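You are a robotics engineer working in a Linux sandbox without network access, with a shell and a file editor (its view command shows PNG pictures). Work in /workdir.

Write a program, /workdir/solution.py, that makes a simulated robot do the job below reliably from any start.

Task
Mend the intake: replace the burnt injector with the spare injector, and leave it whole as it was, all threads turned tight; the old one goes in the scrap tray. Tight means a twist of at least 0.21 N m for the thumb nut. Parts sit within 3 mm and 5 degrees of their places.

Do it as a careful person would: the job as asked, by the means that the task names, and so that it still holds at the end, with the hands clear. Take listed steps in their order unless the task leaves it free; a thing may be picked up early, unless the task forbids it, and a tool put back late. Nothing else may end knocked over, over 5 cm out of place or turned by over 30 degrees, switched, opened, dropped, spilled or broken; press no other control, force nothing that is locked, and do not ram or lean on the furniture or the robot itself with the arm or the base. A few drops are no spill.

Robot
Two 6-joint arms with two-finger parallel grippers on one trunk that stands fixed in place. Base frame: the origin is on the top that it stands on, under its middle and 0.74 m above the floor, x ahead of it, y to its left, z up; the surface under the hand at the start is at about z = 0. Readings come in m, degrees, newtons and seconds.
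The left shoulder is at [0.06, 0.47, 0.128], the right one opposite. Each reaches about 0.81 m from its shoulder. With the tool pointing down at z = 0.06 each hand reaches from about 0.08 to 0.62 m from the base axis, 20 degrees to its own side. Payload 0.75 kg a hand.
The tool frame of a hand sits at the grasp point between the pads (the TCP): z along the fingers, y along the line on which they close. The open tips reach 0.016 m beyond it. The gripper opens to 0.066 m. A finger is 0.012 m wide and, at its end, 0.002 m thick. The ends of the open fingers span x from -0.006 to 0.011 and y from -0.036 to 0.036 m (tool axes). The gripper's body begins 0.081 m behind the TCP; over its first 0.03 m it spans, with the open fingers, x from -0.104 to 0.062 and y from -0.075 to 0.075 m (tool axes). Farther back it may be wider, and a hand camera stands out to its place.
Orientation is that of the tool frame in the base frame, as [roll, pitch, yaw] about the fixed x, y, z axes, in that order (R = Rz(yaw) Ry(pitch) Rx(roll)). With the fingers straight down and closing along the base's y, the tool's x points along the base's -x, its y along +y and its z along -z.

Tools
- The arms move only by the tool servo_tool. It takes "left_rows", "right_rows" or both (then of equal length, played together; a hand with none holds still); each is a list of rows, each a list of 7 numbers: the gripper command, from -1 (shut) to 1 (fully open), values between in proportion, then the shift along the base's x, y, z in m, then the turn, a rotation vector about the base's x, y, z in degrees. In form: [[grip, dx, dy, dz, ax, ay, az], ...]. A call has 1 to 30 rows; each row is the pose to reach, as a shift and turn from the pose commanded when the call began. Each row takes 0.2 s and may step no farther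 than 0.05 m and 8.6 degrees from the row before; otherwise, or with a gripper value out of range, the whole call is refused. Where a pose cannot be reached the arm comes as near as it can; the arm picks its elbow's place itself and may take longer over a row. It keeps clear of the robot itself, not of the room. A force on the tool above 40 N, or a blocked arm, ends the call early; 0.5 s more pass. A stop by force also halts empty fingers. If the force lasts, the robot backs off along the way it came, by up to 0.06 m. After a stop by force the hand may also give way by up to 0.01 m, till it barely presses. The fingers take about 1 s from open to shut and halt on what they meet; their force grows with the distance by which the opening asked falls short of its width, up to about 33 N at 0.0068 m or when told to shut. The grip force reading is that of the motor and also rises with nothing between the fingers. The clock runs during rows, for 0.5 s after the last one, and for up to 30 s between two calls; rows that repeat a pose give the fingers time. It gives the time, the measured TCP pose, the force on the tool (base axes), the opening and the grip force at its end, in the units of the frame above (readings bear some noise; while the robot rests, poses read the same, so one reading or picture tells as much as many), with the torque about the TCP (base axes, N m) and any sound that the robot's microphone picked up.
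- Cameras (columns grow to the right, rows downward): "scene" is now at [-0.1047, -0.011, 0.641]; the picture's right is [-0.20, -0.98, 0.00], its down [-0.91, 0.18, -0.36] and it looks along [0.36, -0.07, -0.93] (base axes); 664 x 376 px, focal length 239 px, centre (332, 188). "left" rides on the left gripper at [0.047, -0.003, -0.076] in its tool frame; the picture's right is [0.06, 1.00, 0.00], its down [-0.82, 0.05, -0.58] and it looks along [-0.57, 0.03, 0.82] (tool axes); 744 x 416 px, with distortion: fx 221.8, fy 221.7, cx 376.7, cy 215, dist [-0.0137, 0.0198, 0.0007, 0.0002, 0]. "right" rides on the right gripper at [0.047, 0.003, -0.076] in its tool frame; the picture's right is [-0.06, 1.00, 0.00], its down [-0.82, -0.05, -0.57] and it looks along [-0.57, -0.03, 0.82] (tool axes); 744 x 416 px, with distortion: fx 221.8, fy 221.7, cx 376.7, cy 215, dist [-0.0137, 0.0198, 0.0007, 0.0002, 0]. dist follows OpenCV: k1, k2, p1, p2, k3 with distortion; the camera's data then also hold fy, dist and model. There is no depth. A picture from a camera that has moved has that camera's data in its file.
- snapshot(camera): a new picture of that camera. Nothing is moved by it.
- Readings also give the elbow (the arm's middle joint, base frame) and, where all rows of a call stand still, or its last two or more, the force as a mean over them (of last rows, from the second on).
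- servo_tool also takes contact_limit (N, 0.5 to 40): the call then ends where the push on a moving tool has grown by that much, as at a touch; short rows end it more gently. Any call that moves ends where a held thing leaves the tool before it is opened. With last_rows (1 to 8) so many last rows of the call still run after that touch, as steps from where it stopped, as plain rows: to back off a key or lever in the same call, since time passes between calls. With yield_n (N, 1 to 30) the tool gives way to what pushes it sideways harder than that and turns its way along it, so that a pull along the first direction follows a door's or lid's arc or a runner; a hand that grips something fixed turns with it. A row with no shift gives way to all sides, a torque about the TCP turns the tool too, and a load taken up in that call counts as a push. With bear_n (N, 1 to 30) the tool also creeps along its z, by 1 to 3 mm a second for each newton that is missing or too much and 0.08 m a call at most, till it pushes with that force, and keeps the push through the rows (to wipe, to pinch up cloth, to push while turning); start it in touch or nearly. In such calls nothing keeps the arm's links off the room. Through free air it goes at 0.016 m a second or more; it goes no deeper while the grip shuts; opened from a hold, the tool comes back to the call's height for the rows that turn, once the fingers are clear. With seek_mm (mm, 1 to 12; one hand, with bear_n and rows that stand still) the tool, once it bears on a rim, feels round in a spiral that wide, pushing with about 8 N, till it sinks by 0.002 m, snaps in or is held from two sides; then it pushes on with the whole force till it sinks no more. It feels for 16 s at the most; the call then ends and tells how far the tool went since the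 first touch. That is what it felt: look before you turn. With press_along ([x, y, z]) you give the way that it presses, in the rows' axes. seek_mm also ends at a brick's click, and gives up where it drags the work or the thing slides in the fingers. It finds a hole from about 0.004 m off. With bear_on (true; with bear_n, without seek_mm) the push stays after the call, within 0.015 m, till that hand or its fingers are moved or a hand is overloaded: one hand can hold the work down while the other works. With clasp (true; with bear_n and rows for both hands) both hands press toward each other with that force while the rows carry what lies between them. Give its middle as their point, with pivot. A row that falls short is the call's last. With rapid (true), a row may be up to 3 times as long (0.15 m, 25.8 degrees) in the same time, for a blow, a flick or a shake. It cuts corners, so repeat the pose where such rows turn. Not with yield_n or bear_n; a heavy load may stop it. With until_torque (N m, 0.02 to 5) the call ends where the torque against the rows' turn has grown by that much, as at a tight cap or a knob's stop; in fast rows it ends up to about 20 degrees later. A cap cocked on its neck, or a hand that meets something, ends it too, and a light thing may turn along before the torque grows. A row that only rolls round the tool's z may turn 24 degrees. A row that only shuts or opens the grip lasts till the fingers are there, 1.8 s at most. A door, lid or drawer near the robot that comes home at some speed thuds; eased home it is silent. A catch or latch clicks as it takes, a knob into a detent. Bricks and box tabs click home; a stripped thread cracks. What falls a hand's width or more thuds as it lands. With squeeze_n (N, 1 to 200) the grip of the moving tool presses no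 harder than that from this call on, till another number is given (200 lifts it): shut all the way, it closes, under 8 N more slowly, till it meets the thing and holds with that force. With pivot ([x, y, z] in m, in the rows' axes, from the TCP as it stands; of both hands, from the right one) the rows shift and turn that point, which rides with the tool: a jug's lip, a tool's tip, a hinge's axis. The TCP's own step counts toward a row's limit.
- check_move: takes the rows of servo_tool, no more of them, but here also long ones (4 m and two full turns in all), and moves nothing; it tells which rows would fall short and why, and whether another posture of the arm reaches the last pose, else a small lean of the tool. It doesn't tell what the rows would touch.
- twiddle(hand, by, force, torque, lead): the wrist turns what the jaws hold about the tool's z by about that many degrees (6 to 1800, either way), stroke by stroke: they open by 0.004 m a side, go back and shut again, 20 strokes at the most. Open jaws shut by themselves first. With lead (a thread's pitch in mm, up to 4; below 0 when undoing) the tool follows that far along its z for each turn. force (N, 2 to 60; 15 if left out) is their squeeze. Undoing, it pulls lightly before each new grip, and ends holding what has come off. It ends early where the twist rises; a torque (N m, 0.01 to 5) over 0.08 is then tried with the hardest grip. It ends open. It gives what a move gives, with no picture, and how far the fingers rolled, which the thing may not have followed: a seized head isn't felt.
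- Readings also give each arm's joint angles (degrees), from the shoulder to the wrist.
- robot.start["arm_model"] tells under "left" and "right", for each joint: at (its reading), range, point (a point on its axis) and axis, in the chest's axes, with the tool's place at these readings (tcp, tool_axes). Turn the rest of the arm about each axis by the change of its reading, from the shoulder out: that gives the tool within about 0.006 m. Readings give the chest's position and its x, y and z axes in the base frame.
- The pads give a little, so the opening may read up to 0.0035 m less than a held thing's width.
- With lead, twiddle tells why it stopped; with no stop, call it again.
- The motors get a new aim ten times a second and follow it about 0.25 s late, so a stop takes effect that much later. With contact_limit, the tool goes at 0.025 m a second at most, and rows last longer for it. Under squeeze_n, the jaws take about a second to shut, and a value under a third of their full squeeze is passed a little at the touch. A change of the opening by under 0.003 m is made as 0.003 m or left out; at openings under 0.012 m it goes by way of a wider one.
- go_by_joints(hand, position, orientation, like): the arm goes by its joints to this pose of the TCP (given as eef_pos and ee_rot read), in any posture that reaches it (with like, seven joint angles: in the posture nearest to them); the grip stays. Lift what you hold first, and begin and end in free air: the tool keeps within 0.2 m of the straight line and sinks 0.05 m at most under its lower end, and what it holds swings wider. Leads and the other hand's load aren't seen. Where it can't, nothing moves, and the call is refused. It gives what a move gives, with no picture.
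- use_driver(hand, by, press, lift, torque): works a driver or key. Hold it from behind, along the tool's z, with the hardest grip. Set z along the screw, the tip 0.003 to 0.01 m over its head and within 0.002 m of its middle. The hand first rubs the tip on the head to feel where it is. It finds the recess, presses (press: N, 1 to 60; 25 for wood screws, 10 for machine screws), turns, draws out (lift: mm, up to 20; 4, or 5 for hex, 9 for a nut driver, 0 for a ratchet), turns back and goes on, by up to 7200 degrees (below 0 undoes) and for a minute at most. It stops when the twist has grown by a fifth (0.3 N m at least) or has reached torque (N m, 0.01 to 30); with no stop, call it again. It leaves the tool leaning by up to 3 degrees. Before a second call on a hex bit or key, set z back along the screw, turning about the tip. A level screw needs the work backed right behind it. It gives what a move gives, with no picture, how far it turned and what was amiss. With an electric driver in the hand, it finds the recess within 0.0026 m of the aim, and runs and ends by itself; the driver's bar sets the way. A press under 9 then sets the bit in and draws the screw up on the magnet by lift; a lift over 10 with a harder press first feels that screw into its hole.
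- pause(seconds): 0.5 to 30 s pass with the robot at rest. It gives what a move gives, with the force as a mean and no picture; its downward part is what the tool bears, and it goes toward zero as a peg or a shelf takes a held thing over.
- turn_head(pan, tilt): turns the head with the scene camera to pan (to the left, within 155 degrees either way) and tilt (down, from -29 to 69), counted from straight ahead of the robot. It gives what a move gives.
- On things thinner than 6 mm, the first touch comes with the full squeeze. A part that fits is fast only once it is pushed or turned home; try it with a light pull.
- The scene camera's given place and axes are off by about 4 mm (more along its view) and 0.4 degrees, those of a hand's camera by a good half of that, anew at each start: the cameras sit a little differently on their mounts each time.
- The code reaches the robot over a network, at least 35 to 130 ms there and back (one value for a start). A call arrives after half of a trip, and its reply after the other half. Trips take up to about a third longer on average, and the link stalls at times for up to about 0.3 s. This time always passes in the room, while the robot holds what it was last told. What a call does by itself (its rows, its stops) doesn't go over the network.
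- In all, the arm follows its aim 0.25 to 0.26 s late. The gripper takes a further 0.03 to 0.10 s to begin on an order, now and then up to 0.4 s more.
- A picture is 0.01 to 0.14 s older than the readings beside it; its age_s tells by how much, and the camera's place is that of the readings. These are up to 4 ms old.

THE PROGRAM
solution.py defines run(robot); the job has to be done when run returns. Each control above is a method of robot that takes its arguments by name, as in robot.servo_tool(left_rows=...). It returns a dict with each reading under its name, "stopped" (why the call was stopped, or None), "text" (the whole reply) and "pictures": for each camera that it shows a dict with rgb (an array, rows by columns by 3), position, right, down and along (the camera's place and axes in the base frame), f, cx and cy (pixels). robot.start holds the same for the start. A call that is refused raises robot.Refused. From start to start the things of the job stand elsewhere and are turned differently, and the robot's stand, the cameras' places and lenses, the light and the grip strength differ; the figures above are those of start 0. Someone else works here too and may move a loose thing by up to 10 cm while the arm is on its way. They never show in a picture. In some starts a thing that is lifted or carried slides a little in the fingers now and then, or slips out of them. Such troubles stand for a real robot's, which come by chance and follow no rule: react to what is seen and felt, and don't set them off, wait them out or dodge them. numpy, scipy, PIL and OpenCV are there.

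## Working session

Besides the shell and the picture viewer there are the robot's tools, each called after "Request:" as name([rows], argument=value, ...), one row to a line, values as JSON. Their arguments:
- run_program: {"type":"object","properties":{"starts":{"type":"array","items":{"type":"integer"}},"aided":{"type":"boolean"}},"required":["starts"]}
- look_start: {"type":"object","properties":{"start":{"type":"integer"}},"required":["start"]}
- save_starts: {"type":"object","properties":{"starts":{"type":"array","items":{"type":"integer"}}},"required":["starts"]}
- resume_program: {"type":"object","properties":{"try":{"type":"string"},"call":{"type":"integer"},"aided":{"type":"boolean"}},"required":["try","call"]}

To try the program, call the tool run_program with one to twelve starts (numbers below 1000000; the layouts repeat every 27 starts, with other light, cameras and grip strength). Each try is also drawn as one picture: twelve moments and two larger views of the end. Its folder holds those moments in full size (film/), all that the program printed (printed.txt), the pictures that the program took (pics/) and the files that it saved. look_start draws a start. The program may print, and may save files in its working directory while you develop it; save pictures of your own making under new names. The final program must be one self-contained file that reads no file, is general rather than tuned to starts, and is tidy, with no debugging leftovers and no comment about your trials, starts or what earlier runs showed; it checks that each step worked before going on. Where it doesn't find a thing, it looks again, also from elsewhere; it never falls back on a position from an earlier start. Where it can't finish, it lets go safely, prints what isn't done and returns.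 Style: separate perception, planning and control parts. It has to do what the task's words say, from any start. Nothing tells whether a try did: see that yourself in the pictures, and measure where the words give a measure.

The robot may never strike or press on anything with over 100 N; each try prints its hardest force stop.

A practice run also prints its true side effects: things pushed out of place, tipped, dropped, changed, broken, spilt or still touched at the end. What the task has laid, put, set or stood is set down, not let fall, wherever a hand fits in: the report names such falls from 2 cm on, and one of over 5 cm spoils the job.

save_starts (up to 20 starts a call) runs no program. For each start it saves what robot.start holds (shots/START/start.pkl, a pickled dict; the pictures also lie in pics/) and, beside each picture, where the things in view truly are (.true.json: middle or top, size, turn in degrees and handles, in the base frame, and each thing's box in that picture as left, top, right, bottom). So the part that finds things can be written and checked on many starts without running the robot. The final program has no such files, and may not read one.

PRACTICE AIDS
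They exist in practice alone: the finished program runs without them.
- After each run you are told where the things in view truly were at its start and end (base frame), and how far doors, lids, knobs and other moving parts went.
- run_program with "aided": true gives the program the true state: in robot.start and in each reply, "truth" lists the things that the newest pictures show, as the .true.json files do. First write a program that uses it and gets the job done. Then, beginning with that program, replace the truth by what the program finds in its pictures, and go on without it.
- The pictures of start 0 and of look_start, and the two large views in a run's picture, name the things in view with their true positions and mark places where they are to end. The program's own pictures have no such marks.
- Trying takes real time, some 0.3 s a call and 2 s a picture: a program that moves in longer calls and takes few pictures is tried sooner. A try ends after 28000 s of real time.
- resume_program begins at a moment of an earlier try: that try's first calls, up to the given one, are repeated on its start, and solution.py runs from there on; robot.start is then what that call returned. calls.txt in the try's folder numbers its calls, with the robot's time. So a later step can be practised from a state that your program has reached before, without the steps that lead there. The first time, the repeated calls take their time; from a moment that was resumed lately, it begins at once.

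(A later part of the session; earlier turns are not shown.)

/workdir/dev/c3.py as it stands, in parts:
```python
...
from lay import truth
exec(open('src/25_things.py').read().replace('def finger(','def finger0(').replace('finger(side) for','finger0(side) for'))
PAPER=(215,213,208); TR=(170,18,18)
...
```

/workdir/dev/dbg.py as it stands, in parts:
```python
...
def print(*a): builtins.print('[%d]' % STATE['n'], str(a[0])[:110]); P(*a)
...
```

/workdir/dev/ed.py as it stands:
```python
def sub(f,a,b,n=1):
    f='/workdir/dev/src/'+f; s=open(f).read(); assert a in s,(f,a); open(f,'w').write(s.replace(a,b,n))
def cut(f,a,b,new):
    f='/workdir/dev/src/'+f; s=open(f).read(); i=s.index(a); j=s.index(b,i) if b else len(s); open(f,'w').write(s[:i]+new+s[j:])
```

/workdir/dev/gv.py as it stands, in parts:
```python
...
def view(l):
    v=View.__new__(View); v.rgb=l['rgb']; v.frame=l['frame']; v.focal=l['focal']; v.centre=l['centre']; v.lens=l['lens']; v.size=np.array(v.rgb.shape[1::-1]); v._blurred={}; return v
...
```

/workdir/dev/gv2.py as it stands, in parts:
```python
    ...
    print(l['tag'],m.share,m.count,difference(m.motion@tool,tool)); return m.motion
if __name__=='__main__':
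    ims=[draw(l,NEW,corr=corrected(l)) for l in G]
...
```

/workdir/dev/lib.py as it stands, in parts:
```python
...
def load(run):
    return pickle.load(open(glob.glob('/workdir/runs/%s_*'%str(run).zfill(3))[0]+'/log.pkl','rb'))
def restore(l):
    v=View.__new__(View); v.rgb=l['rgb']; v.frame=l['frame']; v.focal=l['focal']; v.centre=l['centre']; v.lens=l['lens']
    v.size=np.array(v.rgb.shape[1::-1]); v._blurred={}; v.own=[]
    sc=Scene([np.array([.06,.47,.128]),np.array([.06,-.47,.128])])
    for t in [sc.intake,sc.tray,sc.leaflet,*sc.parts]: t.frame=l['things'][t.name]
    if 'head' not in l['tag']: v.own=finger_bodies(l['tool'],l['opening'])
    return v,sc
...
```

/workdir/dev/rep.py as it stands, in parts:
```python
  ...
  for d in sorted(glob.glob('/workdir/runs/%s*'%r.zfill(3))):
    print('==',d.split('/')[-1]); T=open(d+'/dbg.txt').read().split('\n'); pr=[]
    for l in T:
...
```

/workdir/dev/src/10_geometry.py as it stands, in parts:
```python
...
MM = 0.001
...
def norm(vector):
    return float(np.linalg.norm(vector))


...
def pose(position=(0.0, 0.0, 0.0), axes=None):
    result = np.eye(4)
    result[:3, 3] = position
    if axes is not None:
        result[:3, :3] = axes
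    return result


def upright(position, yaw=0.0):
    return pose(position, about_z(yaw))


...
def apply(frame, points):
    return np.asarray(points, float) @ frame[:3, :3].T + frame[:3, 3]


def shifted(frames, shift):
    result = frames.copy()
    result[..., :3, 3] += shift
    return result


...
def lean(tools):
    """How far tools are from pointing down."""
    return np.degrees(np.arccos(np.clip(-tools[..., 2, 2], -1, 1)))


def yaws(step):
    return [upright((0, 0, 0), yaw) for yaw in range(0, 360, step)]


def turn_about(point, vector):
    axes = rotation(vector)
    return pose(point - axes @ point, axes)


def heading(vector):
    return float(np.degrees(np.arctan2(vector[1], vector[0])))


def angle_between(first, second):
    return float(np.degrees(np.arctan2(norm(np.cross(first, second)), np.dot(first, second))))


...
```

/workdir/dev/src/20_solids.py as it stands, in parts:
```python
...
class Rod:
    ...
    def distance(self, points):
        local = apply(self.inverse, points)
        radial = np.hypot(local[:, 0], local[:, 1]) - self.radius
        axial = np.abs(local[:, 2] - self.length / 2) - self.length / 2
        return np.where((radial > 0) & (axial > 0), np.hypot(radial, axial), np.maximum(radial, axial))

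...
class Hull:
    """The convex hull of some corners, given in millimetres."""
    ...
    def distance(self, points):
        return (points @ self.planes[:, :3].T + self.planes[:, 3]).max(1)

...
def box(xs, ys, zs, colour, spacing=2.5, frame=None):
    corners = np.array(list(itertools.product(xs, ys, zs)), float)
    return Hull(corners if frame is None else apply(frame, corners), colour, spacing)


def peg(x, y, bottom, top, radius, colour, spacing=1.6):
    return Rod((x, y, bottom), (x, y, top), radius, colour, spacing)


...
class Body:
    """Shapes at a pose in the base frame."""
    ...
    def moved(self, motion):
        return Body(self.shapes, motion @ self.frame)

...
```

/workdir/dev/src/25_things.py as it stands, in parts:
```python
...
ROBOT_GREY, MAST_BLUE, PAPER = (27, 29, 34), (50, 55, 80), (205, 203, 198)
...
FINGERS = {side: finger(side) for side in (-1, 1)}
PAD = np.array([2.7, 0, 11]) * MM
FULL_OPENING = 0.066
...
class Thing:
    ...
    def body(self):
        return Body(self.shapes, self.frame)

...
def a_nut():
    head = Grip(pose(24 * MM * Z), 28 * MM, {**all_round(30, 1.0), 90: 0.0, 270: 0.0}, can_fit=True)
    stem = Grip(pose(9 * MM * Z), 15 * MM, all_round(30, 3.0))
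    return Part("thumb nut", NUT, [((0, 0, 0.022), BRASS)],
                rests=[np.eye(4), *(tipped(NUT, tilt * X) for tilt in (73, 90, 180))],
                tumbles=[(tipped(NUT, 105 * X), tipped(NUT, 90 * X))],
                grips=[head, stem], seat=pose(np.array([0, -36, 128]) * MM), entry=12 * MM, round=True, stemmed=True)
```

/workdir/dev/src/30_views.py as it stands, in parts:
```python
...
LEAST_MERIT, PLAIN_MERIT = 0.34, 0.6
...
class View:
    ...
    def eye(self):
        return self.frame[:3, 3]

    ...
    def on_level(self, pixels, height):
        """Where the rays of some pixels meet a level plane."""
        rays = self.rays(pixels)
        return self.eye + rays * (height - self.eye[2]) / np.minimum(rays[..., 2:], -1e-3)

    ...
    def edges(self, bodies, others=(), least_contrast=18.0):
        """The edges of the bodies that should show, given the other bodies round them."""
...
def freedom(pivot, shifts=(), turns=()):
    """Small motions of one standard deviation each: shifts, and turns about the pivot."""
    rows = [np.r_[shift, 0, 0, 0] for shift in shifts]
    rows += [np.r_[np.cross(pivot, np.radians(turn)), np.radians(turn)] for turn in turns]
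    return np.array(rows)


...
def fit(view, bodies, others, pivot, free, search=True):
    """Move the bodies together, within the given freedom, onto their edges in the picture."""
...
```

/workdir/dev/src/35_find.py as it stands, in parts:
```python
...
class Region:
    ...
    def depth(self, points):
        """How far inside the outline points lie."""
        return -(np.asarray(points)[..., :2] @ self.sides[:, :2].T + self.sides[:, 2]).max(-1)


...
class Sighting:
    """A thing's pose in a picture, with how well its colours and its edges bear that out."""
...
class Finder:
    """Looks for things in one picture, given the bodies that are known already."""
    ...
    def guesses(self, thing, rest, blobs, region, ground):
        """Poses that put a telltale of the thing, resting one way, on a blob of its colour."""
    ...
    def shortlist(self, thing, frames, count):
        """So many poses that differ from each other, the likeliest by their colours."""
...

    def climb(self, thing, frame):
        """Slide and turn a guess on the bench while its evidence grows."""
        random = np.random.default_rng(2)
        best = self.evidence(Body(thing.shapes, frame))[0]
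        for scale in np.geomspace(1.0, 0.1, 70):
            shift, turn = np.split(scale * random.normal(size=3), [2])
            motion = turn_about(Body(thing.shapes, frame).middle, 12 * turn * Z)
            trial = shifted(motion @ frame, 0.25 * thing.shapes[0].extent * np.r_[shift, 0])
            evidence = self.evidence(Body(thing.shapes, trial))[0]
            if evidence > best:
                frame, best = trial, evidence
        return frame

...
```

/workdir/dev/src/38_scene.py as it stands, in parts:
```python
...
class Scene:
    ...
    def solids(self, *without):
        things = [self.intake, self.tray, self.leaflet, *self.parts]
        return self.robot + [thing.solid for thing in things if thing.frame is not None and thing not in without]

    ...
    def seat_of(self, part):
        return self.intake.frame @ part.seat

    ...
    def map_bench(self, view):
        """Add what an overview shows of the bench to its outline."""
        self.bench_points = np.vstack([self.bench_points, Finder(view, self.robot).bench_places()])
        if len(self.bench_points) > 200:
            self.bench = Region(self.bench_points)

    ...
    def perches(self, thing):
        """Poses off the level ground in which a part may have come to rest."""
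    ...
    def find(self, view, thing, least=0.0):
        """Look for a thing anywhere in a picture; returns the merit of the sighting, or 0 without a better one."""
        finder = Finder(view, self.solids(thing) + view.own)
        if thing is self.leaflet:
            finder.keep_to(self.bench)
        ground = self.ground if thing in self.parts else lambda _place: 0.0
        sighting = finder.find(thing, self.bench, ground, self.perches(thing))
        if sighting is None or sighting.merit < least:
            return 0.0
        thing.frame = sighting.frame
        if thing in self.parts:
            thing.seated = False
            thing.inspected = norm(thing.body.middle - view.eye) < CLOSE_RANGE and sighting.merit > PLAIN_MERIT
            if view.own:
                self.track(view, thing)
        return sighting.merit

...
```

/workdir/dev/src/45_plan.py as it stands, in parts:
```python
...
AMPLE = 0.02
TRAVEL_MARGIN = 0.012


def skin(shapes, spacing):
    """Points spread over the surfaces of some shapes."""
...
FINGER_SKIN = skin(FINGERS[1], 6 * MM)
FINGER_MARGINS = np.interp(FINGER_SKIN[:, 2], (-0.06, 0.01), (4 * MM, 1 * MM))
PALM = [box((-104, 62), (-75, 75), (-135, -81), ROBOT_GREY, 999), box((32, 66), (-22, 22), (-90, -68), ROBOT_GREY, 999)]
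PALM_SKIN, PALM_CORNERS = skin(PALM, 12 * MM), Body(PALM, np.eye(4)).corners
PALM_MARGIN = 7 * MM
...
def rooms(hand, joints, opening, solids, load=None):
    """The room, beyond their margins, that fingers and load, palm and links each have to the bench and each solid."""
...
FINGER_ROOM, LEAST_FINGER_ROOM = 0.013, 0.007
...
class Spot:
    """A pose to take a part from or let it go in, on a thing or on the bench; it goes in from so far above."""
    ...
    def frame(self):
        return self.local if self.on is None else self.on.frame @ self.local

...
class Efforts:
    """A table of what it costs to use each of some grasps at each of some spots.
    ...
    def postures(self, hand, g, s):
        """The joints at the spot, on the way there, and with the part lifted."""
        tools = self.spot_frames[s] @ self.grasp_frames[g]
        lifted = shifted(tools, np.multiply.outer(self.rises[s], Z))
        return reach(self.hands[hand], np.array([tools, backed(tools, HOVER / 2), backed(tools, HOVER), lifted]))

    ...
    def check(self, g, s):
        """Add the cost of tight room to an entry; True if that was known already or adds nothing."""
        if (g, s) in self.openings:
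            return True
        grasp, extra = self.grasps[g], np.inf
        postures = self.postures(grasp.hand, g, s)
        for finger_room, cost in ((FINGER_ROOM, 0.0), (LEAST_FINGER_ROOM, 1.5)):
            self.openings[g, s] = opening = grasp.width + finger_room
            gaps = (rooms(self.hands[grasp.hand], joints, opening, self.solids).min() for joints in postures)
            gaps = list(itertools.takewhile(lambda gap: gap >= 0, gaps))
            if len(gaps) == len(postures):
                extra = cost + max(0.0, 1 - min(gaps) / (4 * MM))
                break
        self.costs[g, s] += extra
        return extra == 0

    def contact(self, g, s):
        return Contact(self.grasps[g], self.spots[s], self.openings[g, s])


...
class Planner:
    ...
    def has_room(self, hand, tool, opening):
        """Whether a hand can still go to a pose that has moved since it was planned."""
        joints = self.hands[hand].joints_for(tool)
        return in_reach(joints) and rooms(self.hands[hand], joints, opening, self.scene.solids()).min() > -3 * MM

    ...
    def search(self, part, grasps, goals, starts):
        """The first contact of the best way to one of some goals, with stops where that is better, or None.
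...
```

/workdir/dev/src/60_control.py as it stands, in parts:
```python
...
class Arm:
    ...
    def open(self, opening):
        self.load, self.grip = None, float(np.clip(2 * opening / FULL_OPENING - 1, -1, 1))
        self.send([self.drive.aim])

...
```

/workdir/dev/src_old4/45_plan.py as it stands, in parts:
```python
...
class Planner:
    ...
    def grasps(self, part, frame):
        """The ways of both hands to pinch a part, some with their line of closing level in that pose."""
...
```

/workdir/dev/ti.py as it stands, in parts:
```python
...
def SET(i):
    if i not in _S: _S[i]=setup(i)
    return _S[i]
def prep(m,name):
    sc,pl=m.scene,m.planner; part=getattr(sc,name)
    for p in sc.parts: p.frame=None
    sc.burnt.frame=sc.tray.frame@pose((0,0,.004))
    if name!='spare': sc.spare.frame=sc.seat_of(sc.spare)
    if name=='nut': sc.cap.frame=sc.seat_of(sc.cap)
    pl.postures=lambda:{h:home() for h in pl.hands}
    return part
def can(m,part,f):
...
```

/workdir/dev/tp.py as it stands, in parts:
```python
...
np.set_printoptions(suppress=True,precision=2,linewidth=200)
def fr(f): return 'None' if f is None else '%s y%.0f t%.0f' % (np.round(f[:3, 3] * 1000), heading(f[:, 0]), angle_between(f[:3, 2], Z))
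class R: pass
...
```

View /tmp/g.png

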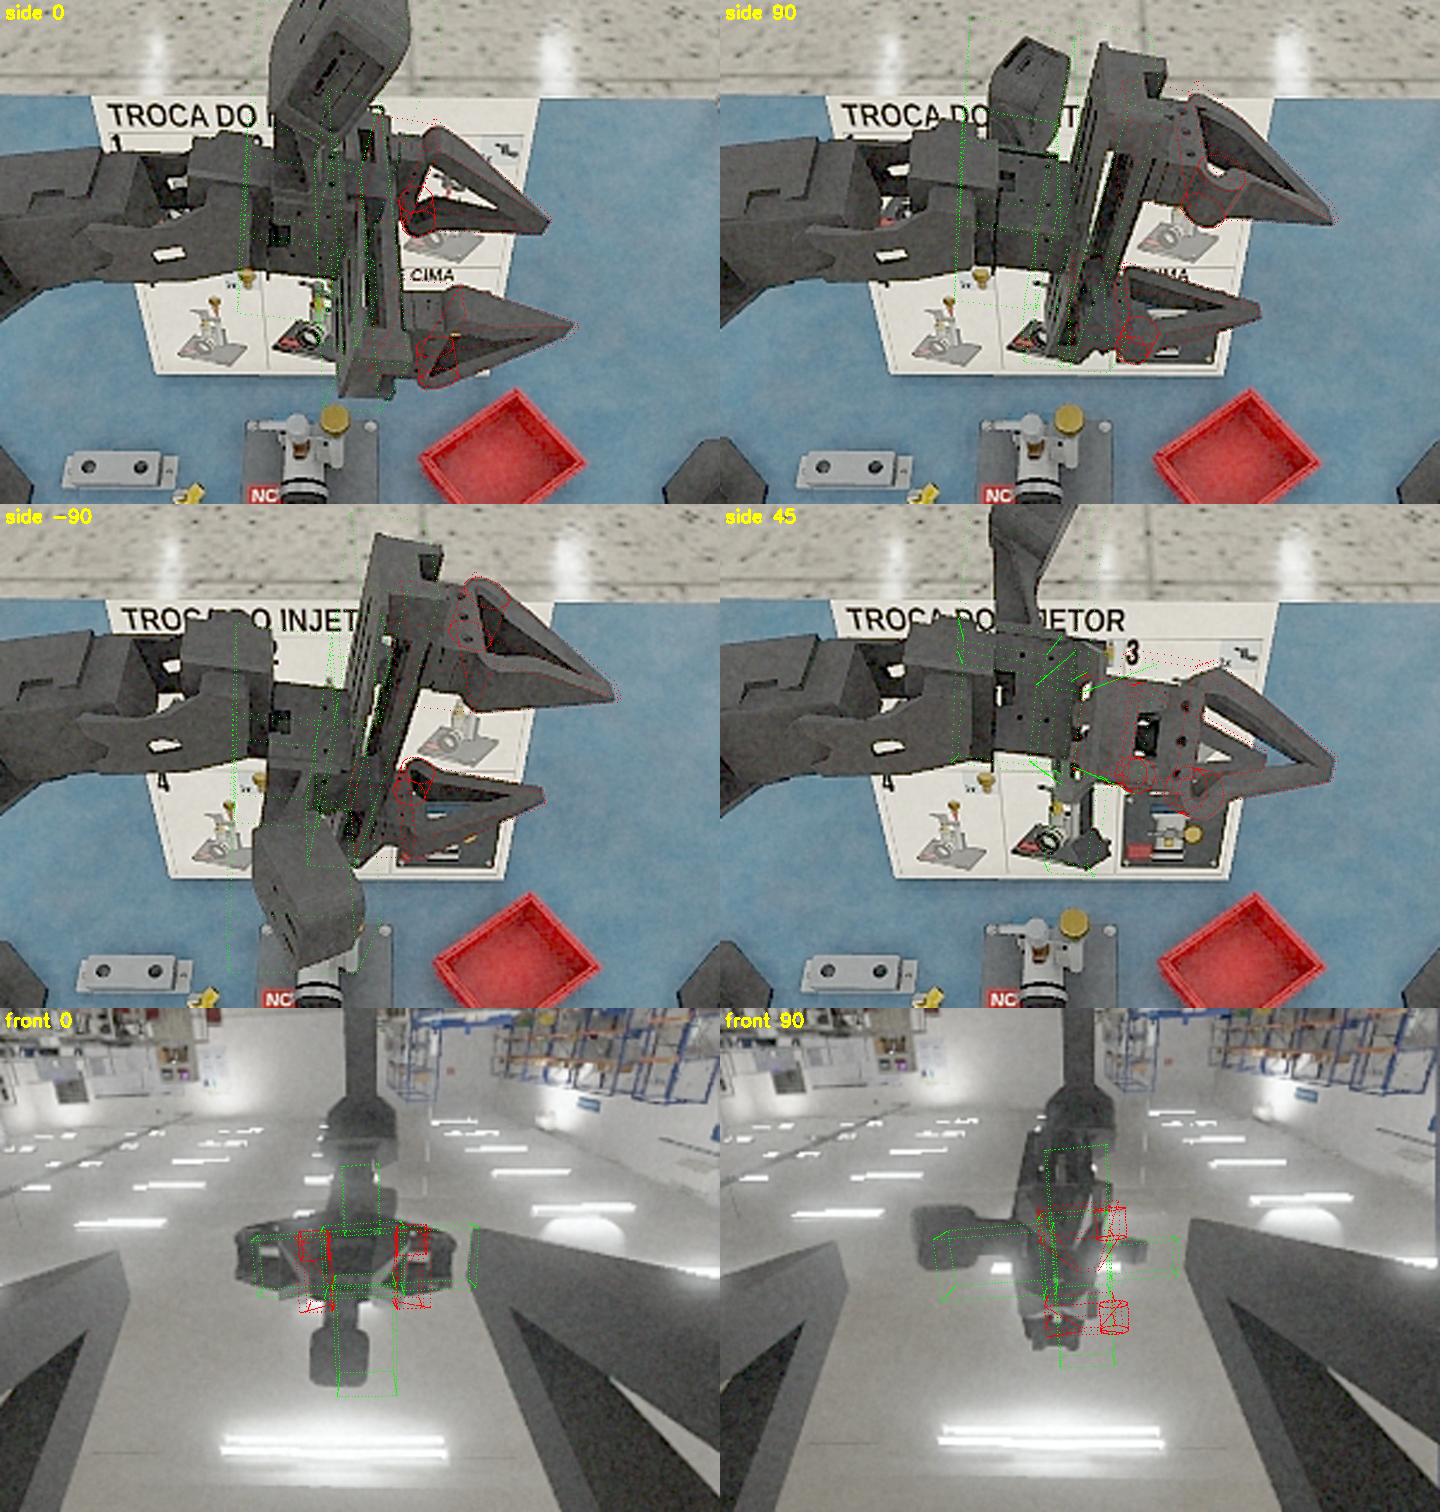

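```bash
cd /workdir/dev && cat > /tmp/e.py <<'EOF'
import sys; sys.path.insert(0,'/workdir/dev')
from ed import *
cut('45_plan.py','PALM = [box(','PALM_SKIN,','')
sub('45_plan.py','skin(PALM, 12 * MM)','skin(PALM, 10 * MM)')
sub('25_things.py','''PAD = np.array''','''PALM = [Hull([(x, side * y, z) for x in (-24, 22) for side in (-1, 1) for y, z in ((76, -81), (76, -103), (32, -140))],
             ROBOT_GREY),
        box((-116, -24), (-24, 24), (-142, -96), ROBOT_GREY), box((22, 66), (-20, 20), (-103, -68), ROBOT_GREY),
        peg(0, 0, -175, -135, 42, ROBOT_GREY)]
PAD = np.array''')
EOF
python3 /tmp/e.py; cat > ti3.py <<'EOF'
from ti import *
bad=pickle.load(open('/tmp/bad_spare.pkl','rb'))+pickle.load(open('/tmp/bad_cap.pkl','rb'))
print(len(PALM_SKIN),len(FINGER_SKIN))
r={}
for name,i,k,f in bad:
    m=SET(i); part=prep(m,name); c=can(m,part,f); r.setdefault(name,[]).append(None if c is None else round(c))
print(r)
EOF
export OMP_NUM_THREADS=1; time python3 ti3.py
```

```text
1062 559
{'spare': [15, 15, None, 0, None, 33, None, 0, 0, 0, 0, None, None, 45, 30, 30, 15, None, 0, 15, 15, 0, None, None], 'nut': [None, None, None, 28, None, 30, None, None, None, None, None, 2, 43, None, None, 30, 2, None], 'cap': [30, None, 0, 0]}
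real	3m30.720s
user	3m29.908s
sys	0m0.995s
```

```bash
cd /workdir/dev && cat > ti4.py <<'EOF'
from ti import *
bad=pickle.load(open('/tmp/bad_spare.pkl','rb'))+pickle.load(open('/tmp/bad_cap.pkl','rb'))
idx=[int(a) for a in sys.argv[1:]]
for n in idx:
    name,i,k,f=bad[n]; m=SET(i); part=prep(m,name); sc=m.scene; pl=m.planner; part.frame=f
    names=['bench','mast','foot','foot']+[t.name for t in [sc.intake,sc.tray,sc.leaflet,*sc.parts] if t.frame is not None and t is not part]
    levelled = part.frame @ upright((0, 0, 0), heading(part.frame[2]) + 90)
    poses = [levelled @ yaw for yaw in yaws(30)] if part.round else [part.frame]
    e=Efforts(pl,pl.grasps[part],[Spot(p,entry=part.entry) for p in poses],sc.solids(part)); res=[]
    for g,s in list(zip(*np.nonzero(e.costs<np.inf)))[:: 3 if part.round else 1]:
        gr=e.grasps[g]; P=e.postures(gr.hand,g,s); R=np.array([rooms(pl.hands[gr.hand],j,gr.width+LEAST_FINGER_ROOM,e.solids) for j in P])
        a,b,c=np.unravel_index(R.argmin(),R.shape); res.append((round(R.min()*1000,1),['at','half','hover','lift'][a],names[b],['link','palm','finger'][c],round(lean(poses[s]@gr.frame)),round(gr.width*1000)))
    print(n,name,i,k,np.round(part.body.middle*1000),len(res),sorted(set(res),reverse=True)[:3],flush=True)
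EOF
export OMP_NUM_THREADS=1; (python3 ti4.py 2 4 6 11 12 17 22 23 24 25 43 > /tmp/a.txt & python3 ti4.py 26 28 30 31 32 33 34 37 38 41 > /tmp/b.txt; wait); cat /tmp/a.txt /tmp/b.txt
```

```text
2 spare 5 1 [336. -88.  22.] 43 [(np.float64(-1.4), 'at', 'intake', 'finger', 30, 14), (np.float64(-2.3), 'at', 'intake', 'finger', 33, 14), (np.float64(-4.0), 'at', 'intake', 'finger', 0, 12)]
4 spare 25 2 [198. -63.  10.] 50 [(np.float64(-1.4), 'at', 'bench', 'finger', 30, 14), (np.float64(-2.1), 'at', 'leaflet', 'palm', 15, 14), (np.float64(-2.3), 'at', 'bench', 'finger', 33, 14)]
6 spare 18 1 [ 54. -65.  10.] 72 [(np.float64(-3.8), 'at', 'scrap tray', 'finger', 0, 14), (np.float64(-6.2), 'at', 'scrap tray', 'finger', 15, 14), (np.float64(-8.7), 'at', 'scrap tray', 'finger', 41, 14)]
11 spare 10 2 [-81. 125.  10.] 49 [(np.float64(-3.0), 'at', 'bench', 'finger', 41, 14), (np.float64(-4.9), 'at', 'intake', 'palm', 33, 14), (np.float64(-6.4), 'at', 'intake', 'palm', 33, 14)]
12 spare 22 2 [  14. -101.   10.] 64 [(np.float64(-0.2), 'at', 'mast', 'palm', 0, 14), (np.float64(-1.6), 'at', 'bench', 'finger', 33, 12), (np.float64(-2.2), 'at', 'bench', 'finger', 41, 12)]
17 spare 18 2 [572.  54.  10.] 6 [(np.float64(-54.8), 'at', 'leaflet', 'link', 33, 12), (np.float64(-57.5), 'half', 'leaflet', 'link', 41, 12), (np.float64(-64.4), 'at', 'leaflet', 'link', 30, 12)]
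22 spare 0 1 [-59.  88.  10.] 52 [(np.float64(-1.4), 'at', 'bench', 'finger', 30, 14), (np.float64(-2.3), 'at', 'bench', 'finger', 33, 14), (np.float64(-3.0), 'at', 'bench', 'finger', 41, 14)]
23 spare 21 1 [206.  75.  22.] 64 [(np.float64(-1.6), 'at', 'intake', 'finger', 15, 14), (np.float64(-5.5), 'at', 'intake', 'finger', 30, 14), (np.float64(-7.6), 'at', 'intake', 'finger', 41, 14)]
24 nut 22 0 [ 208. -133.   26.] 428 [(np.float64(-0.5), 'at', 'leaflet', 'finger', 15, 28), (np.float64(-1.7), 'at', 'leaflet', 'finger', 15, 28), (np.float64(-2.1), 'lift', 'fuel cap', 'palm', 15, 28)]
25 nut 15 3 [65. 20. 17.] 1112 [(np.float64(-5.8), 'at', 'intake', 'finger', 45, 15), (np.float64(-6.0), 'at', 'intake', 'finger', 60, 15), (np.float64(-6.0), 'at', 'intake', 'finger', 45, 15)]
43 cap 10 1 [ 99. 254.  15.] 36 [(np.float64(-2.2), 'at', 'burnt injector', 'finger', 15, 9), (np.float64(-3.0), 'at', 'scrap tray', 'finger', 33, 9), (np.float64(-3.6), 'at', 'scrap tray', 'finger', 0, 6)]
26 nut 14 2 [-52.  44.  14.] 292 [(np.float64(-1.7), 'at', 'mast', 'palm', 33, 15), (np.float64(-4.8), 'at', 'mast', 'finger', 52, 28), (np.float64(-10.2), 'lift', 'mast', 'palm', 33, 28)]
28 nut 22 2 [ 168. -255.   14.] 180 [(np.float64(-0.1), 'at', 'scrap tray', 'finger', 0, 15), (np.float64(-0.3), 'at', 'scrap tray', 'finger', 0, 15), (np.float64(-1.0), 'at', 'scrap tray', 'finger', 45, 28)]
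30 nut 10 3 [-89.  19.   5.] 924 [(np.float64(-25.1), 'hover', 'mast', 'palm', 15, 15), (np.float64(-26.1), 'at', 'mast', 'palm', 45, 15), (np.float64(-30.2), 'lift', 'mast', 'palm', 45, 15)]
31 nut 0 2 [187.  52.  26.] 252 [(np.float64(-4.9), 'at', 'intake', 'finger', 33, 15), (np.float64(-6.9), 'at', 'intake', 'finger', 41, 15), (np.float64(-7.7), 'at', 'intake', 'finger', 52, 15)]
32 nut 13 3 [48. 62. 17.] 1052 [(np.float64(-0.2), 'at', 'mast', 'finger', 60, 15), (np.float64(-0.2), 'at', 'intake', 'finger', 45, 15), (np.float64(-0.5), 'at', 'intake', 'finger', 45, 15)]
33 nut 21 1 [228.  45.  15.] 280 [(np.float64(-6.4), 'at', 'intake', 'palm', 29, 28), (np.float64(-6.9), 'at', 'intake', 'palm', 34, 28), (np.float64(-8.4), 'at', 'fuel cap', 'palm', 2, 28)]
34 nut 5 1 [ 77. -92.  15.] 228 [(np.float64(-0.2), 'at', 'bench', 'finger', 29, 28), (np.float64(-6.2), 'at', 'leaflet', 'palm', 34, 28), (np.float64(-8.7), 'at', 'leaflet', 'palm', 34, 15)]
37 nut 8 2 [116.  32.  26.] 396 [(np.float64(-3.9), 'lift', 'fuel cap', 'finger', 33, 15), (np.float64(-6.7), 'at', 'intake', 'finger', 41, 15), (np.float64(-7.3), 'at', 'intake', 'finger', 41, 28)]
38 nut 22 2 [  76. -208.   18.] 172 [(np.float64(-3.0), 'lift', 'burnt injector', 'finger', 30, 28), (np.float64(-3.7), 'lift', 'burnt injector', 'finger', 30, 28), (np.float64(-4.3), 'lift', 'burnt injector', 'finger', 33, 28)]
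41 nut 8 1 [585.   5.  15.] 20 [(np.float64(-54.1), 'at', 'leaflet', 'link', 38, 28), (np.float64(-56.6), 'at', 'leaflet', 'link', 38, 28), (np.float64(-68.1), 'at', 'leaflet', 'link', 43, 28)]
```

```bash
cd /workdir/dev && cat > /tmp/e.py <<'EOF'
import sys; sys.path.insert(0,'/workdir/dev')
from ed import *
cut('45_plan.py','''        grasp, extra = self.grasps[g], np.inf''','''    def contact(self''','''        grasp, extra = self.grasps[g], np.inf
        postures = self.postures(grasp.hand, g, s)
        self.openings[g, s] = None
        for finger_room, cost in ((FINGER_ROOM, 0.0), (LEAST_FINGER_ROOM, 1.5)):
            opening = grasp.width + finger_room
            gaps = (rooms(self.hands[grasp.hand], joints, opening, self.solids).min() for joints in postures)
            gaps = list(itertools.takewhile(lambda gap: gap > -GRAZE, gaps)) if cost < extra else []
            if len(gaps) == len(postures):
                cost += np.interp(min(gaps), (-GRAZE, -0.2 * MM, 0, 4 * MM), (30, 12, 1, 0))
                extra, self.openings[g, s] = min((extra, self.openings[g, s]), (cost, opening))
        self.costs[g, s] += extra
        return extra == 0

''')
sub('45_plan.py','''TRAVEL_MARGIN = 0.012
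''','''TRAVEL_MARGIN = 0.012
GRAZE = 3.5 * MM
''')
sub('45_plan.py','.min() > -3 * MM','.min() > -GRAZE')
cut('35_find.py','    def climb(self',None,'''    def lodgings(self, thing, blobs):
        """Poses, any way up, that put the thing's first telltale on a blob, within its own length of a known body."""
        turns = [pose(axes=axes) for axes in Rotation.random(120, random_state=3).as_matrix()]
        for blob in blobs[0][:2]:
            places = np.array([self.view.on_level(blob, height) for height in np.arange(0.015, 0.17, 0.015)])
            gaps = np.min([body.distance(places) for body in self.known], axis=0)
            for place, turn in itertools.product(places[(gaps > 2 * MM) & (gaps < 25 * MM)], turns):
                yield shifted(turn, place - apply(turn, thing.telltales[0][0]))

    def climb(self, thing, frame, axes):
        """Shift and turn a guess, by the given shares of the usual steps, while its evidence grows."""
        random = np.random.default_rng(2)
        best = self.evidence(Body(thing.shapes, frame))[0]
        for scale in np.geomspace(1.0, 0.1, 24 * np.count_nonzero(axes)):
            shift, turn = scale * random.normal(size=(2, 3)) * axes
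            motion = turn_about(Body(thing.shapes, frame).middle, 12 * turn)
            trial = shifted(motion @ frame, 0.25 * thing.shapes[0].extent * shift)
            evidence = self.evidence(Body(thing.shapes, trial))[0]
            if evidence > best:
                frame, best = trial, evidence
        return frame

    def confirm(self, thing, guess, resting):
        """Fit the thing's colours near a guess, and then its edges."""
        frame = self.climb(thing, guess, [X + Y, Z] if resting else np.ones((2, 3)))
        body, size = Body(thing.shapes, frame), thing.shapes[0].extent
        shift, turn = 2 * MM + 0.04 * size, min(10.0, 0.4 / size)
        rolls = [] if abs(frame[2, 2]) > 0.9 else [6 * frame[:3, 2], 4 * np.cross(Z, frame[:3, 2])]
        free = (freedom(body.middle, [shift * X, shift * Y, 0.5 * MM * Z], [turn * Z, *rolls]) if resting
                else freedom(body.middle, 2 * shift * np.eye(3), turn * np.eye(3)))
        match = fit(self.view, [body], self.known, body.middle, free)
        return Sighting(match.motion @ frame, *self.evidence(body.moved(match.motion)), match.merit)

    def find(self, thing, region, ground, perches=(), may_lodge=False):
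        """The best sighting of a thing on the bench, on one of some perches or lodged against something, or None."""
        def best(sightings):
            sure = [s for s in sightings if s and s.sure and region.depth(Body(thing.shapes, s.frame).middle) > 0]
            return max(sure, key=lambda s: s.worth, default=None)

        blobs = [self.blobs(colour, region) for _, colour in thing.telltales]
        chosen, count = self.shortlist(thing, perches, 2), max(2, 6 // len(thing.rests))
        for rest in thing.rests:
            chosen += self.shortlist(thing, self.guesses(thing, rest, blobs, region, ground), count)
        found = best(self.confirm(thing, guess, resting=True) for guess in chosen)
        if may_lodge and (found is None or found.merit < PLAIN_MERIT):
            chosen = self.shortlist(thing, self.lodgings(thing, blobs), 5)
            lodged = best(self.confirm(thing, guess, resting=False) for guess in chosen)
            if lodged and lodged.worth > (1.5 * found.worth if found else 0):
                return lodged
        return found
''')
sub('38_scene.py','''self.perches(thing))
        if sighting is None''','''self.perches(thing), thing in self.parts and view.own)
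        if sighting is None''')
EOF
python3 /tmp/e.py; cat > tl.py <<'EOF'
from lib import *
import time,re
def fr(f): return 'None' if f is None else '%s y%.0f t%.0f' % (np.round(f[:3, 3] * 1000), heading(f[:, 0]), angle_between(f[:3, 2], Z))
def go(run,only=None):
    d='/workdir/runs/'+run; L=pickle.load(open(d+'/log.pkl','rb')); v0,s0=restore(L[0]); s0.map_bench(v0)
    for line in open(d+'/dbg.txt'):
        m=re.search(r'find#(\d+) (thumb nut|fuel cap|burnt injector|spare injector) (\S+)',line)
        if not m or 'head' in L[int(m.group(1))]['tag']: continue
        n=int(m.group(1))
        if only and n not in only: continue
        v,sc=restore(L[n]); sc.bench=s0.bench; part=next(p for p in sc.parts if p.name==m.group(2)); part.frame=None
        for p in sc.parts: p.seated=p.frame is not None and norm(p.frame[:3,3]-sc.seat_of(p)[:3,3])<.003
        t=L[n]['truth'].get(part.name); t0=time.time(); calls=[]
        old=Finder.confirm
        def spy(self,th,g,resting):
            s=old(self,th,g,resting); calls.append((resting,s)); return s
        Finder.confirm=spy; r=sc.find(v,part); Finder.confirm=old
        def b(rest):
            S=[s for q,s in calls if q==rest and s.sure]; s=max(S,key=lambda s:s.worth,default=None); return '-' if s is None else '%.2f/%.0f'%(s.merit,s.evidence)
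        mid=None if part.frame is None else apply(part.frame,{'thumb nut':(0,0,.0155),'fuel cap':(0,-.005,.0115)}.get(part.name,(-.007,0,.034)))
        print(run,n,part.name,'was',m.group(3),'now %.2f'%r,'rest',b(True),'lodged',b(False),None if mid is None else (np.round(mid*1000),round(angle_between(part.frame[:3,2],Z))),'TRUE',t and (np.array(t['centre'])*1000,t.get('tilt')),'%.0fs'%(time.time()-t0),flush=True)
if __name__=='__main__':
    for r in sys.argv[1:]: go(r)
EOF
export OMP_NUM_THREADS=1; (timeout 500 python3 tl.py 028_start79 > /tmp/a.txt 2>&1 & timeout 500 python3 tl.py 028_start86 028_start83 > /tmp/b.txt 2>&1; wait); sed 's/array//g; s/ injector//' /tmp/a.txt /tmp/b.txt | cut -c5-
```

```text
start79 2 spare was 0.83 now 0.83 rest 0.83/1205 lodged - (([  4., 251.,  35.]), 0) TRUE (([ -1., 251.,  34.]), 0) 3s
start79 32 spare was 0.54 now 0.54 rest 0.38/317 lodged 0.54/525 (([148.,  23.,  64.]), 68) TRUE (([137.,  24.,  77.]), 67) 6s
start79 33 spare was 0.37 now 0.48 rest - lodged 0.48/365 (([162.,  21.,  31.]), 141) TRUE (([137.,  24.,  77.]), 67) 7s
start79 34 spare was 0.41 now 0.51 rest 0.42/161 lodged 0.51/1512 (([141.,  31.,  77.]), 108) TRUE (([137.,  24.,  77.]), 67) 6s
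start79 35 spare was 0.0 now 0.47 rest 0.45/213 lodged 0.47/775 (([150.,  31.,  55.]), 90) TRUE (([137.,  24.,  77.]), 67) 6s
start79 36 spare was 0.41 now 0.57 rest - lodged 0.57/845 (([145.,  33.,  78.]), 77) TRUE (([137.,  24.,  77.]), 67) 6s
start79 37 spare was 0.0 now 0.36 rest 0.36/334 lodged 0.40/401 (([157., -80.,  10.]), 90) TRUE (([137.,  24.,  77.]), 67) 6s
start79 38 spare was 0.0 now 0.54 rest 0.43/961 lodged 0.54/1069 (([139.,   7.,  43.]), 99) TRUE (([137.,  24.,  77.]), 67) 7s
start79 39 spare was 0.48 now 0.52 rest 0.50/461 lodged 0.52/1629 (([151.,  31.,  65.]), 103) TRUE (([137.,  24.,  77.]), 67) 7s
start79 40 spare was 0.58 now 0.54 rest 0.56/341 lodged 0.54/1223 (([138.,  27.,  70.]), 80) TRUE (([137.,  24.,  77.]), 67) 7s
start79 41 spare was 0.0 now 0.46 rest - lodged 0.46/1685 (([146.,  28.,  66.]), 72) TRUE (([137.,  24.,  77.]), 67) 6s
start79 42 spare was 0.42 now 0.41 rest 0.35/416 lodged 0.41/819 (([142.,  27.,  70.]), 74) TRUE (([137.,  24.,  77.]), 67) 8s
start79 43 spare was 0.44 now 0.49 rest 0.45/716 lodged 0.49/1265 (([135.,  27.,  53.]), 100) TRUE (([137.,  24.,  77.]), 67) 8s
start79 44 spare was 0.0 now 0.46 rest - lodged 0.46/1499 (([145.,  31.,  64.]), 65) TRUE (([137.,  24.,  77.]), 67) 6s
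start79 45 spare was 0.37 now 0.46 rest 0.39/213 lodged 0.46/2163 (([141.,  31.,  77.]), 110) TRUE (([137.,  24.,  77.]), 67) 7s
start79 46 spare was 0.46 now 0.47 rest 0.44/895 lodged 0.47/1608 (([144.,  27.,  53.]), 83) TRUE (([137.,  24.,  77.]), 67) 7s
start79 47 spare was 0.0 now 0.42 rest - lodged 0.42/429 (([145.,  25.,  71.]), 112) TRUE (([137.,  24.,  77.]), 67) 6s
start79 48 spare was 0.34 now 0.54 rest 0.35/71 lodged 0.54/573 (([153.,  33.,  57.]), 20) TRUE (([137.,  24.,  77.]), 67) 6s
start79 49 spare was 0.35 now 0.46 rest 0.38/81 lodged 0.46/542 (([142.,  22.,  66.]), 54) TRUE (([137.,  24.,  77.]), 67) 7s
start79 50 spare was 0.44 now 0.49 rest 0.46/356 lodged 0.49/1537 (([143.,  33.,  75.]), 111) TRUE (([137.,  24.,  77.]), 67) 7s
start79 51 spare was 0.42 now 0.55 rest 0.43/390 lodged 0.55/1517 (([143.,  33.,  69.]), 102) TRUE (([137.,  24.,  77.]), 67) 8s
start79 52 spare was 0.44 now 0.45 rest 0.45/808 lodged 0.45/1215 (([138.,  28.,  56.]), 84) TRUE (([137.,  24.,  77.]), 67) 7s
start79 53 spare was 0.0 now 0.00 rest - lodged - None TRUE (([137.,  24.,  77.]), 67) 5s
start79 54 spare was 0.39 now 0.47 rest 0.44/251 lodged 0.47/2031 (([141.,  31.,  76.]), 108) TRUE (([137.,  24.,  77.]), 67) 8s
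start79 55 spare was 0.0 now 0.47 rest - lodged 0.47/549 (([144.,  25.,  56.]), 75) TRUE (([137.,  24.,  77.]), 67) 8s
start79 56 spare was 0.43 now 0.58 rest 0.36/88 lodged 0.58/616 (([141.,  34.,  63.]), 103) TRUE (([137.,  24.,  77.]), 67) 5s
start79 57 spare was 0.47 now 0.44 rest 0.48/381 lodged 0.44/1189 (([143.,  33.,  65.]), 99) TRUE (([137.,  24.,  77.]), 67) 7s
start79 58 spare was 0.0 now 0.47 rest - lodged 0.47/1507 (([136.,  29.,  66.]), 84) TRUE (([137.,  24.,  77.]), 67) 7s
start79 59 spare was 0.0 now 0.47 rest - lodged 0.47/982 (([143.,  32.,  64.]), 90) TRUE (([137.,  24.,  77.]), 67) 6s
start86 6 spare was 0.55 now 0.55 rest 0.55/873 lodged 0.64/920 (([ 336., -313.,   40.]), 0) TRUE (([ 346., -319.,   34.]), 0) 6s
start86 7 spare was 0.0 now 0.51 rest 0.51/1049 lodged - (([ 335., -315.,   43.]), 0) TRUE (([ 346., -319.,   34.]), 0) 7s
start86 8 spare was 0.0 now 0.52 rest 0.52/1191 lodged 0.38/1025 (([ 334., -313.,   44.]), 0) TRUE (([ 346., -319.,   34.]), 0) 7s
start86 38 fuel cap was 0.53 now 0.53 rest 0.53/1541 lodged 0.39/1073 (([ 308., -435.,   21.]), 161) TRUE (([ 319., -440.,   12.]), 0) 10s
start86 39 fuel cap was 0.63 now 0.64 rest 0.64/962 lodged - (([ 315., -436.,   13.]), 0) TRUE (([ 319., -440.,   12.]), 0) 5s
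start86 44 burnt was 0.47 now 0.46 rest 0.46/817 lodged - (([574.,  29.,   9.]), 90) TRUE (([582.,  43.,   9.]), 90) 5s
start86 45 burnt was 0.4 now 0.39 rest 0.39/2779 lodged 0.42/1929 (([568.,  50.,  19.]), 90) TRUE (([582.,  43.,   9.]), 90) 7s
start86 46 burnt was 0.0 now 0.44 rest - lodged 0.44/1126 (([549.,  62.,  30.]), 79) TRUE (([582.,  43.,   9.]), 90) 6s
start86 47 burnt was 0.0 now 0.41 rest 0.41/1265 lodged - (([578.,  48.,  10.]), 90) TRUE (([582.,  43.,   9.]), 90) 5s
start86 48 burnt was 0.36 now 0.35 rest 0.35/1849 lodged - (([566.,  53.,  23.]), 90) TRUE (([582.,  43.,   9.]), 90) 4s
start86 49 burnt was 0.0 now 0.00 rest - lodged - None TRUE (([582.,  43.,   9.]), 90) 3s
start86 50 burnt was 0.4 now 0.40 rest 0.40/1947 lodged - (([566.,  52.,  22.]), 90) TRUE (([582.,  43.,   9.]), 90) 4s
start86 51 burnt was 0.37 now 0.37 rest 0.37/1954 lodged - (([567.,  45.,  11.]), 82) TRUE (([582.,  43.,   9.]), 90) 4s
start86 52 burnt was 0.0 now 0.35 rest 0.35/1683 lodged - (([578.,  45.,   9.]), 90) TRUE (([582.,  43.,   9.]), 90) 3s
start86 53 burnt was 0.0 now 0.00 rest - lodged - None TRUE (([582.,  43.,   9.]), 90) 3s
start86 54 burnt was 0.0 now 0.00 rest - lodged - None TRUE (([582.,  43.,   9.]), 90) 3s
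start86 55 burnt was 0.35 now 0.00 rest - lodged - None TRUE (([582.,  43.,   9.]), 90) 3s
start86 56 burnt was 0.36 now 0.37 rest 0.37/2329 lodged - (([567.,  44.,  11.]), 81) TRUE (([582.,  43.,   9.]), 90) 3s
start86 57 burnt was 0.4 now 0.39 rest 0.39/1912 lodged - (([567.,  44.,  11.]), 82) TRUE (([582.,  43.,   9.]), 90) 3s
start86 58 burnt was 0.0 now 0.36 rest 0.36/1583 lodged - (([567.,  51.,  26.]), 90) TRUE (([582.,  43.,   9.]), 90) 3s
start86 59 burnt was 0.0 now 0.37 rest 0.37/1771 lodged - (([573.,  51.,  10.]), 90) TRUE (([582.,  43.,   9.]), 90) 2s
start86 60 burnt was 0.35 now 0.35 rest 0.35/1929 lodged - (([574.,  51.,  10.]), 90) TRUE (([582.,  43.,   9.]), 90) 3s
start86 61 burnt was 0.36 now 0.37 rest 0.37/1934 lodged - (([579.,  45.,   9.]), 90) TRUE (([582.,  43.,   9.]), 90) 4s
start86 62 burnt was 0.0 now 0.34 rest 0.34/2346 lodged - (([567.,  52.,  23.]), 90) TRUE (([582.,  43.,   9.]), 90) 4s
start86 63 burnt was 0.44 now 0.44 rest 0.44/1989 lodged - (([568.,  44.,  10.]), 83) TRUE (([582.,  43.,   9.]), 90) 4s
start86 64 burnt was 0.0 now 0.46 rest - lodged 0.46/718 (([546.,  72.,  38.]), 81) TRUE (([582.,  43.,   9.]), 90) 6s
start86 65 burnt was 0.0 now 0.00 rest - lodged - None TRUE (([582.,  43.,   9.]), 90) 5s
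start86 66 burnt was 0.0 now 0.00 rest - lodged - None TRUE (([582.,  43.,   9.]), 90) 2s
start86 67 burnt was 0.4 now 0.39 rest 0.39/1899 lodged 0.43/1557 (([581.,  47.,   9.]), 90) TRUE (([582.,  43.,   9.]), 90) 5s
start86 68 burnt was 0.0 now 0.38 rest 0.38/2360 lodged 0.46/2139 (([566.,  54.,  26.]), 90) TRUE (([582.,  43.,   9.]), 90) 6s
start86 69 burnt was 0.35 now 0.00 rest - lodged - None TRUE (([582.,  43.,   9.]), 90) 5s
start86 70 burnt was 0.38 now 0.38 rest 0.38/1536 lodged - (([572.,  48.,   9.]), 90) TRUE (([582.,  43.,   9.]), 90) 3s
start86 71 burnt was 0.0 now 0.00 rest - lodged - None TRUE (([582.,  43.,   9.]), 90) 4s
start83 3 spare was 0.6 now 0.60 rest 0.60/896 lodged - (([ 58., 224.,  35.]), 0) TRUE (([ 61., 229.,  34.]), 0) 3s
start83 4 spare was 0.0 now 0.51 rest 0.51/1325 lodged - (([ 59., 227.,  43.]), 0) TRUE (([ 61., 229.,  34.]), 0) 5s
start83 5 spare was 0.0 now 0.55 rest 0.55/1079 lodged - (([ 56., 228.,  42.]), 0) TRUE (([ 61., 229.,  34.]), 0) 5s
start83 16 thumb nut was 0.68 now 0.67 rest 0.67/1562 lodged - (([118., -87., 162.]), 0) TRUE (([120., -86., 149.]), 0) 2s
start83 32 burnt was 0.37 now 0.37 rest 0.37/1090 lodged 0.35/13 (([104., -51., 117.]), 16) TRUE (([105., -49., 112.]), 16) 5s
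start83 33 burnt was 0.45 now 0.46 rest 0.46/1154 lodged - (([104., -51., 119.]), 14) TRUE (([105., -49., 112.]), 16) 4s
start83 34 burnt was 0.0 now 0.55 rest - lodged 0.55/1461 (([103., -49., 118.]), 17) TRUE (([105., -49., 112.]), 16) 8s
start83 35 burnt was 0.0 now 0.42 rest - lodged 0.42/73 (([ 43., -37.,  19.]), 155) TRUE (([105., -49., 112.]), 16) 5s
```

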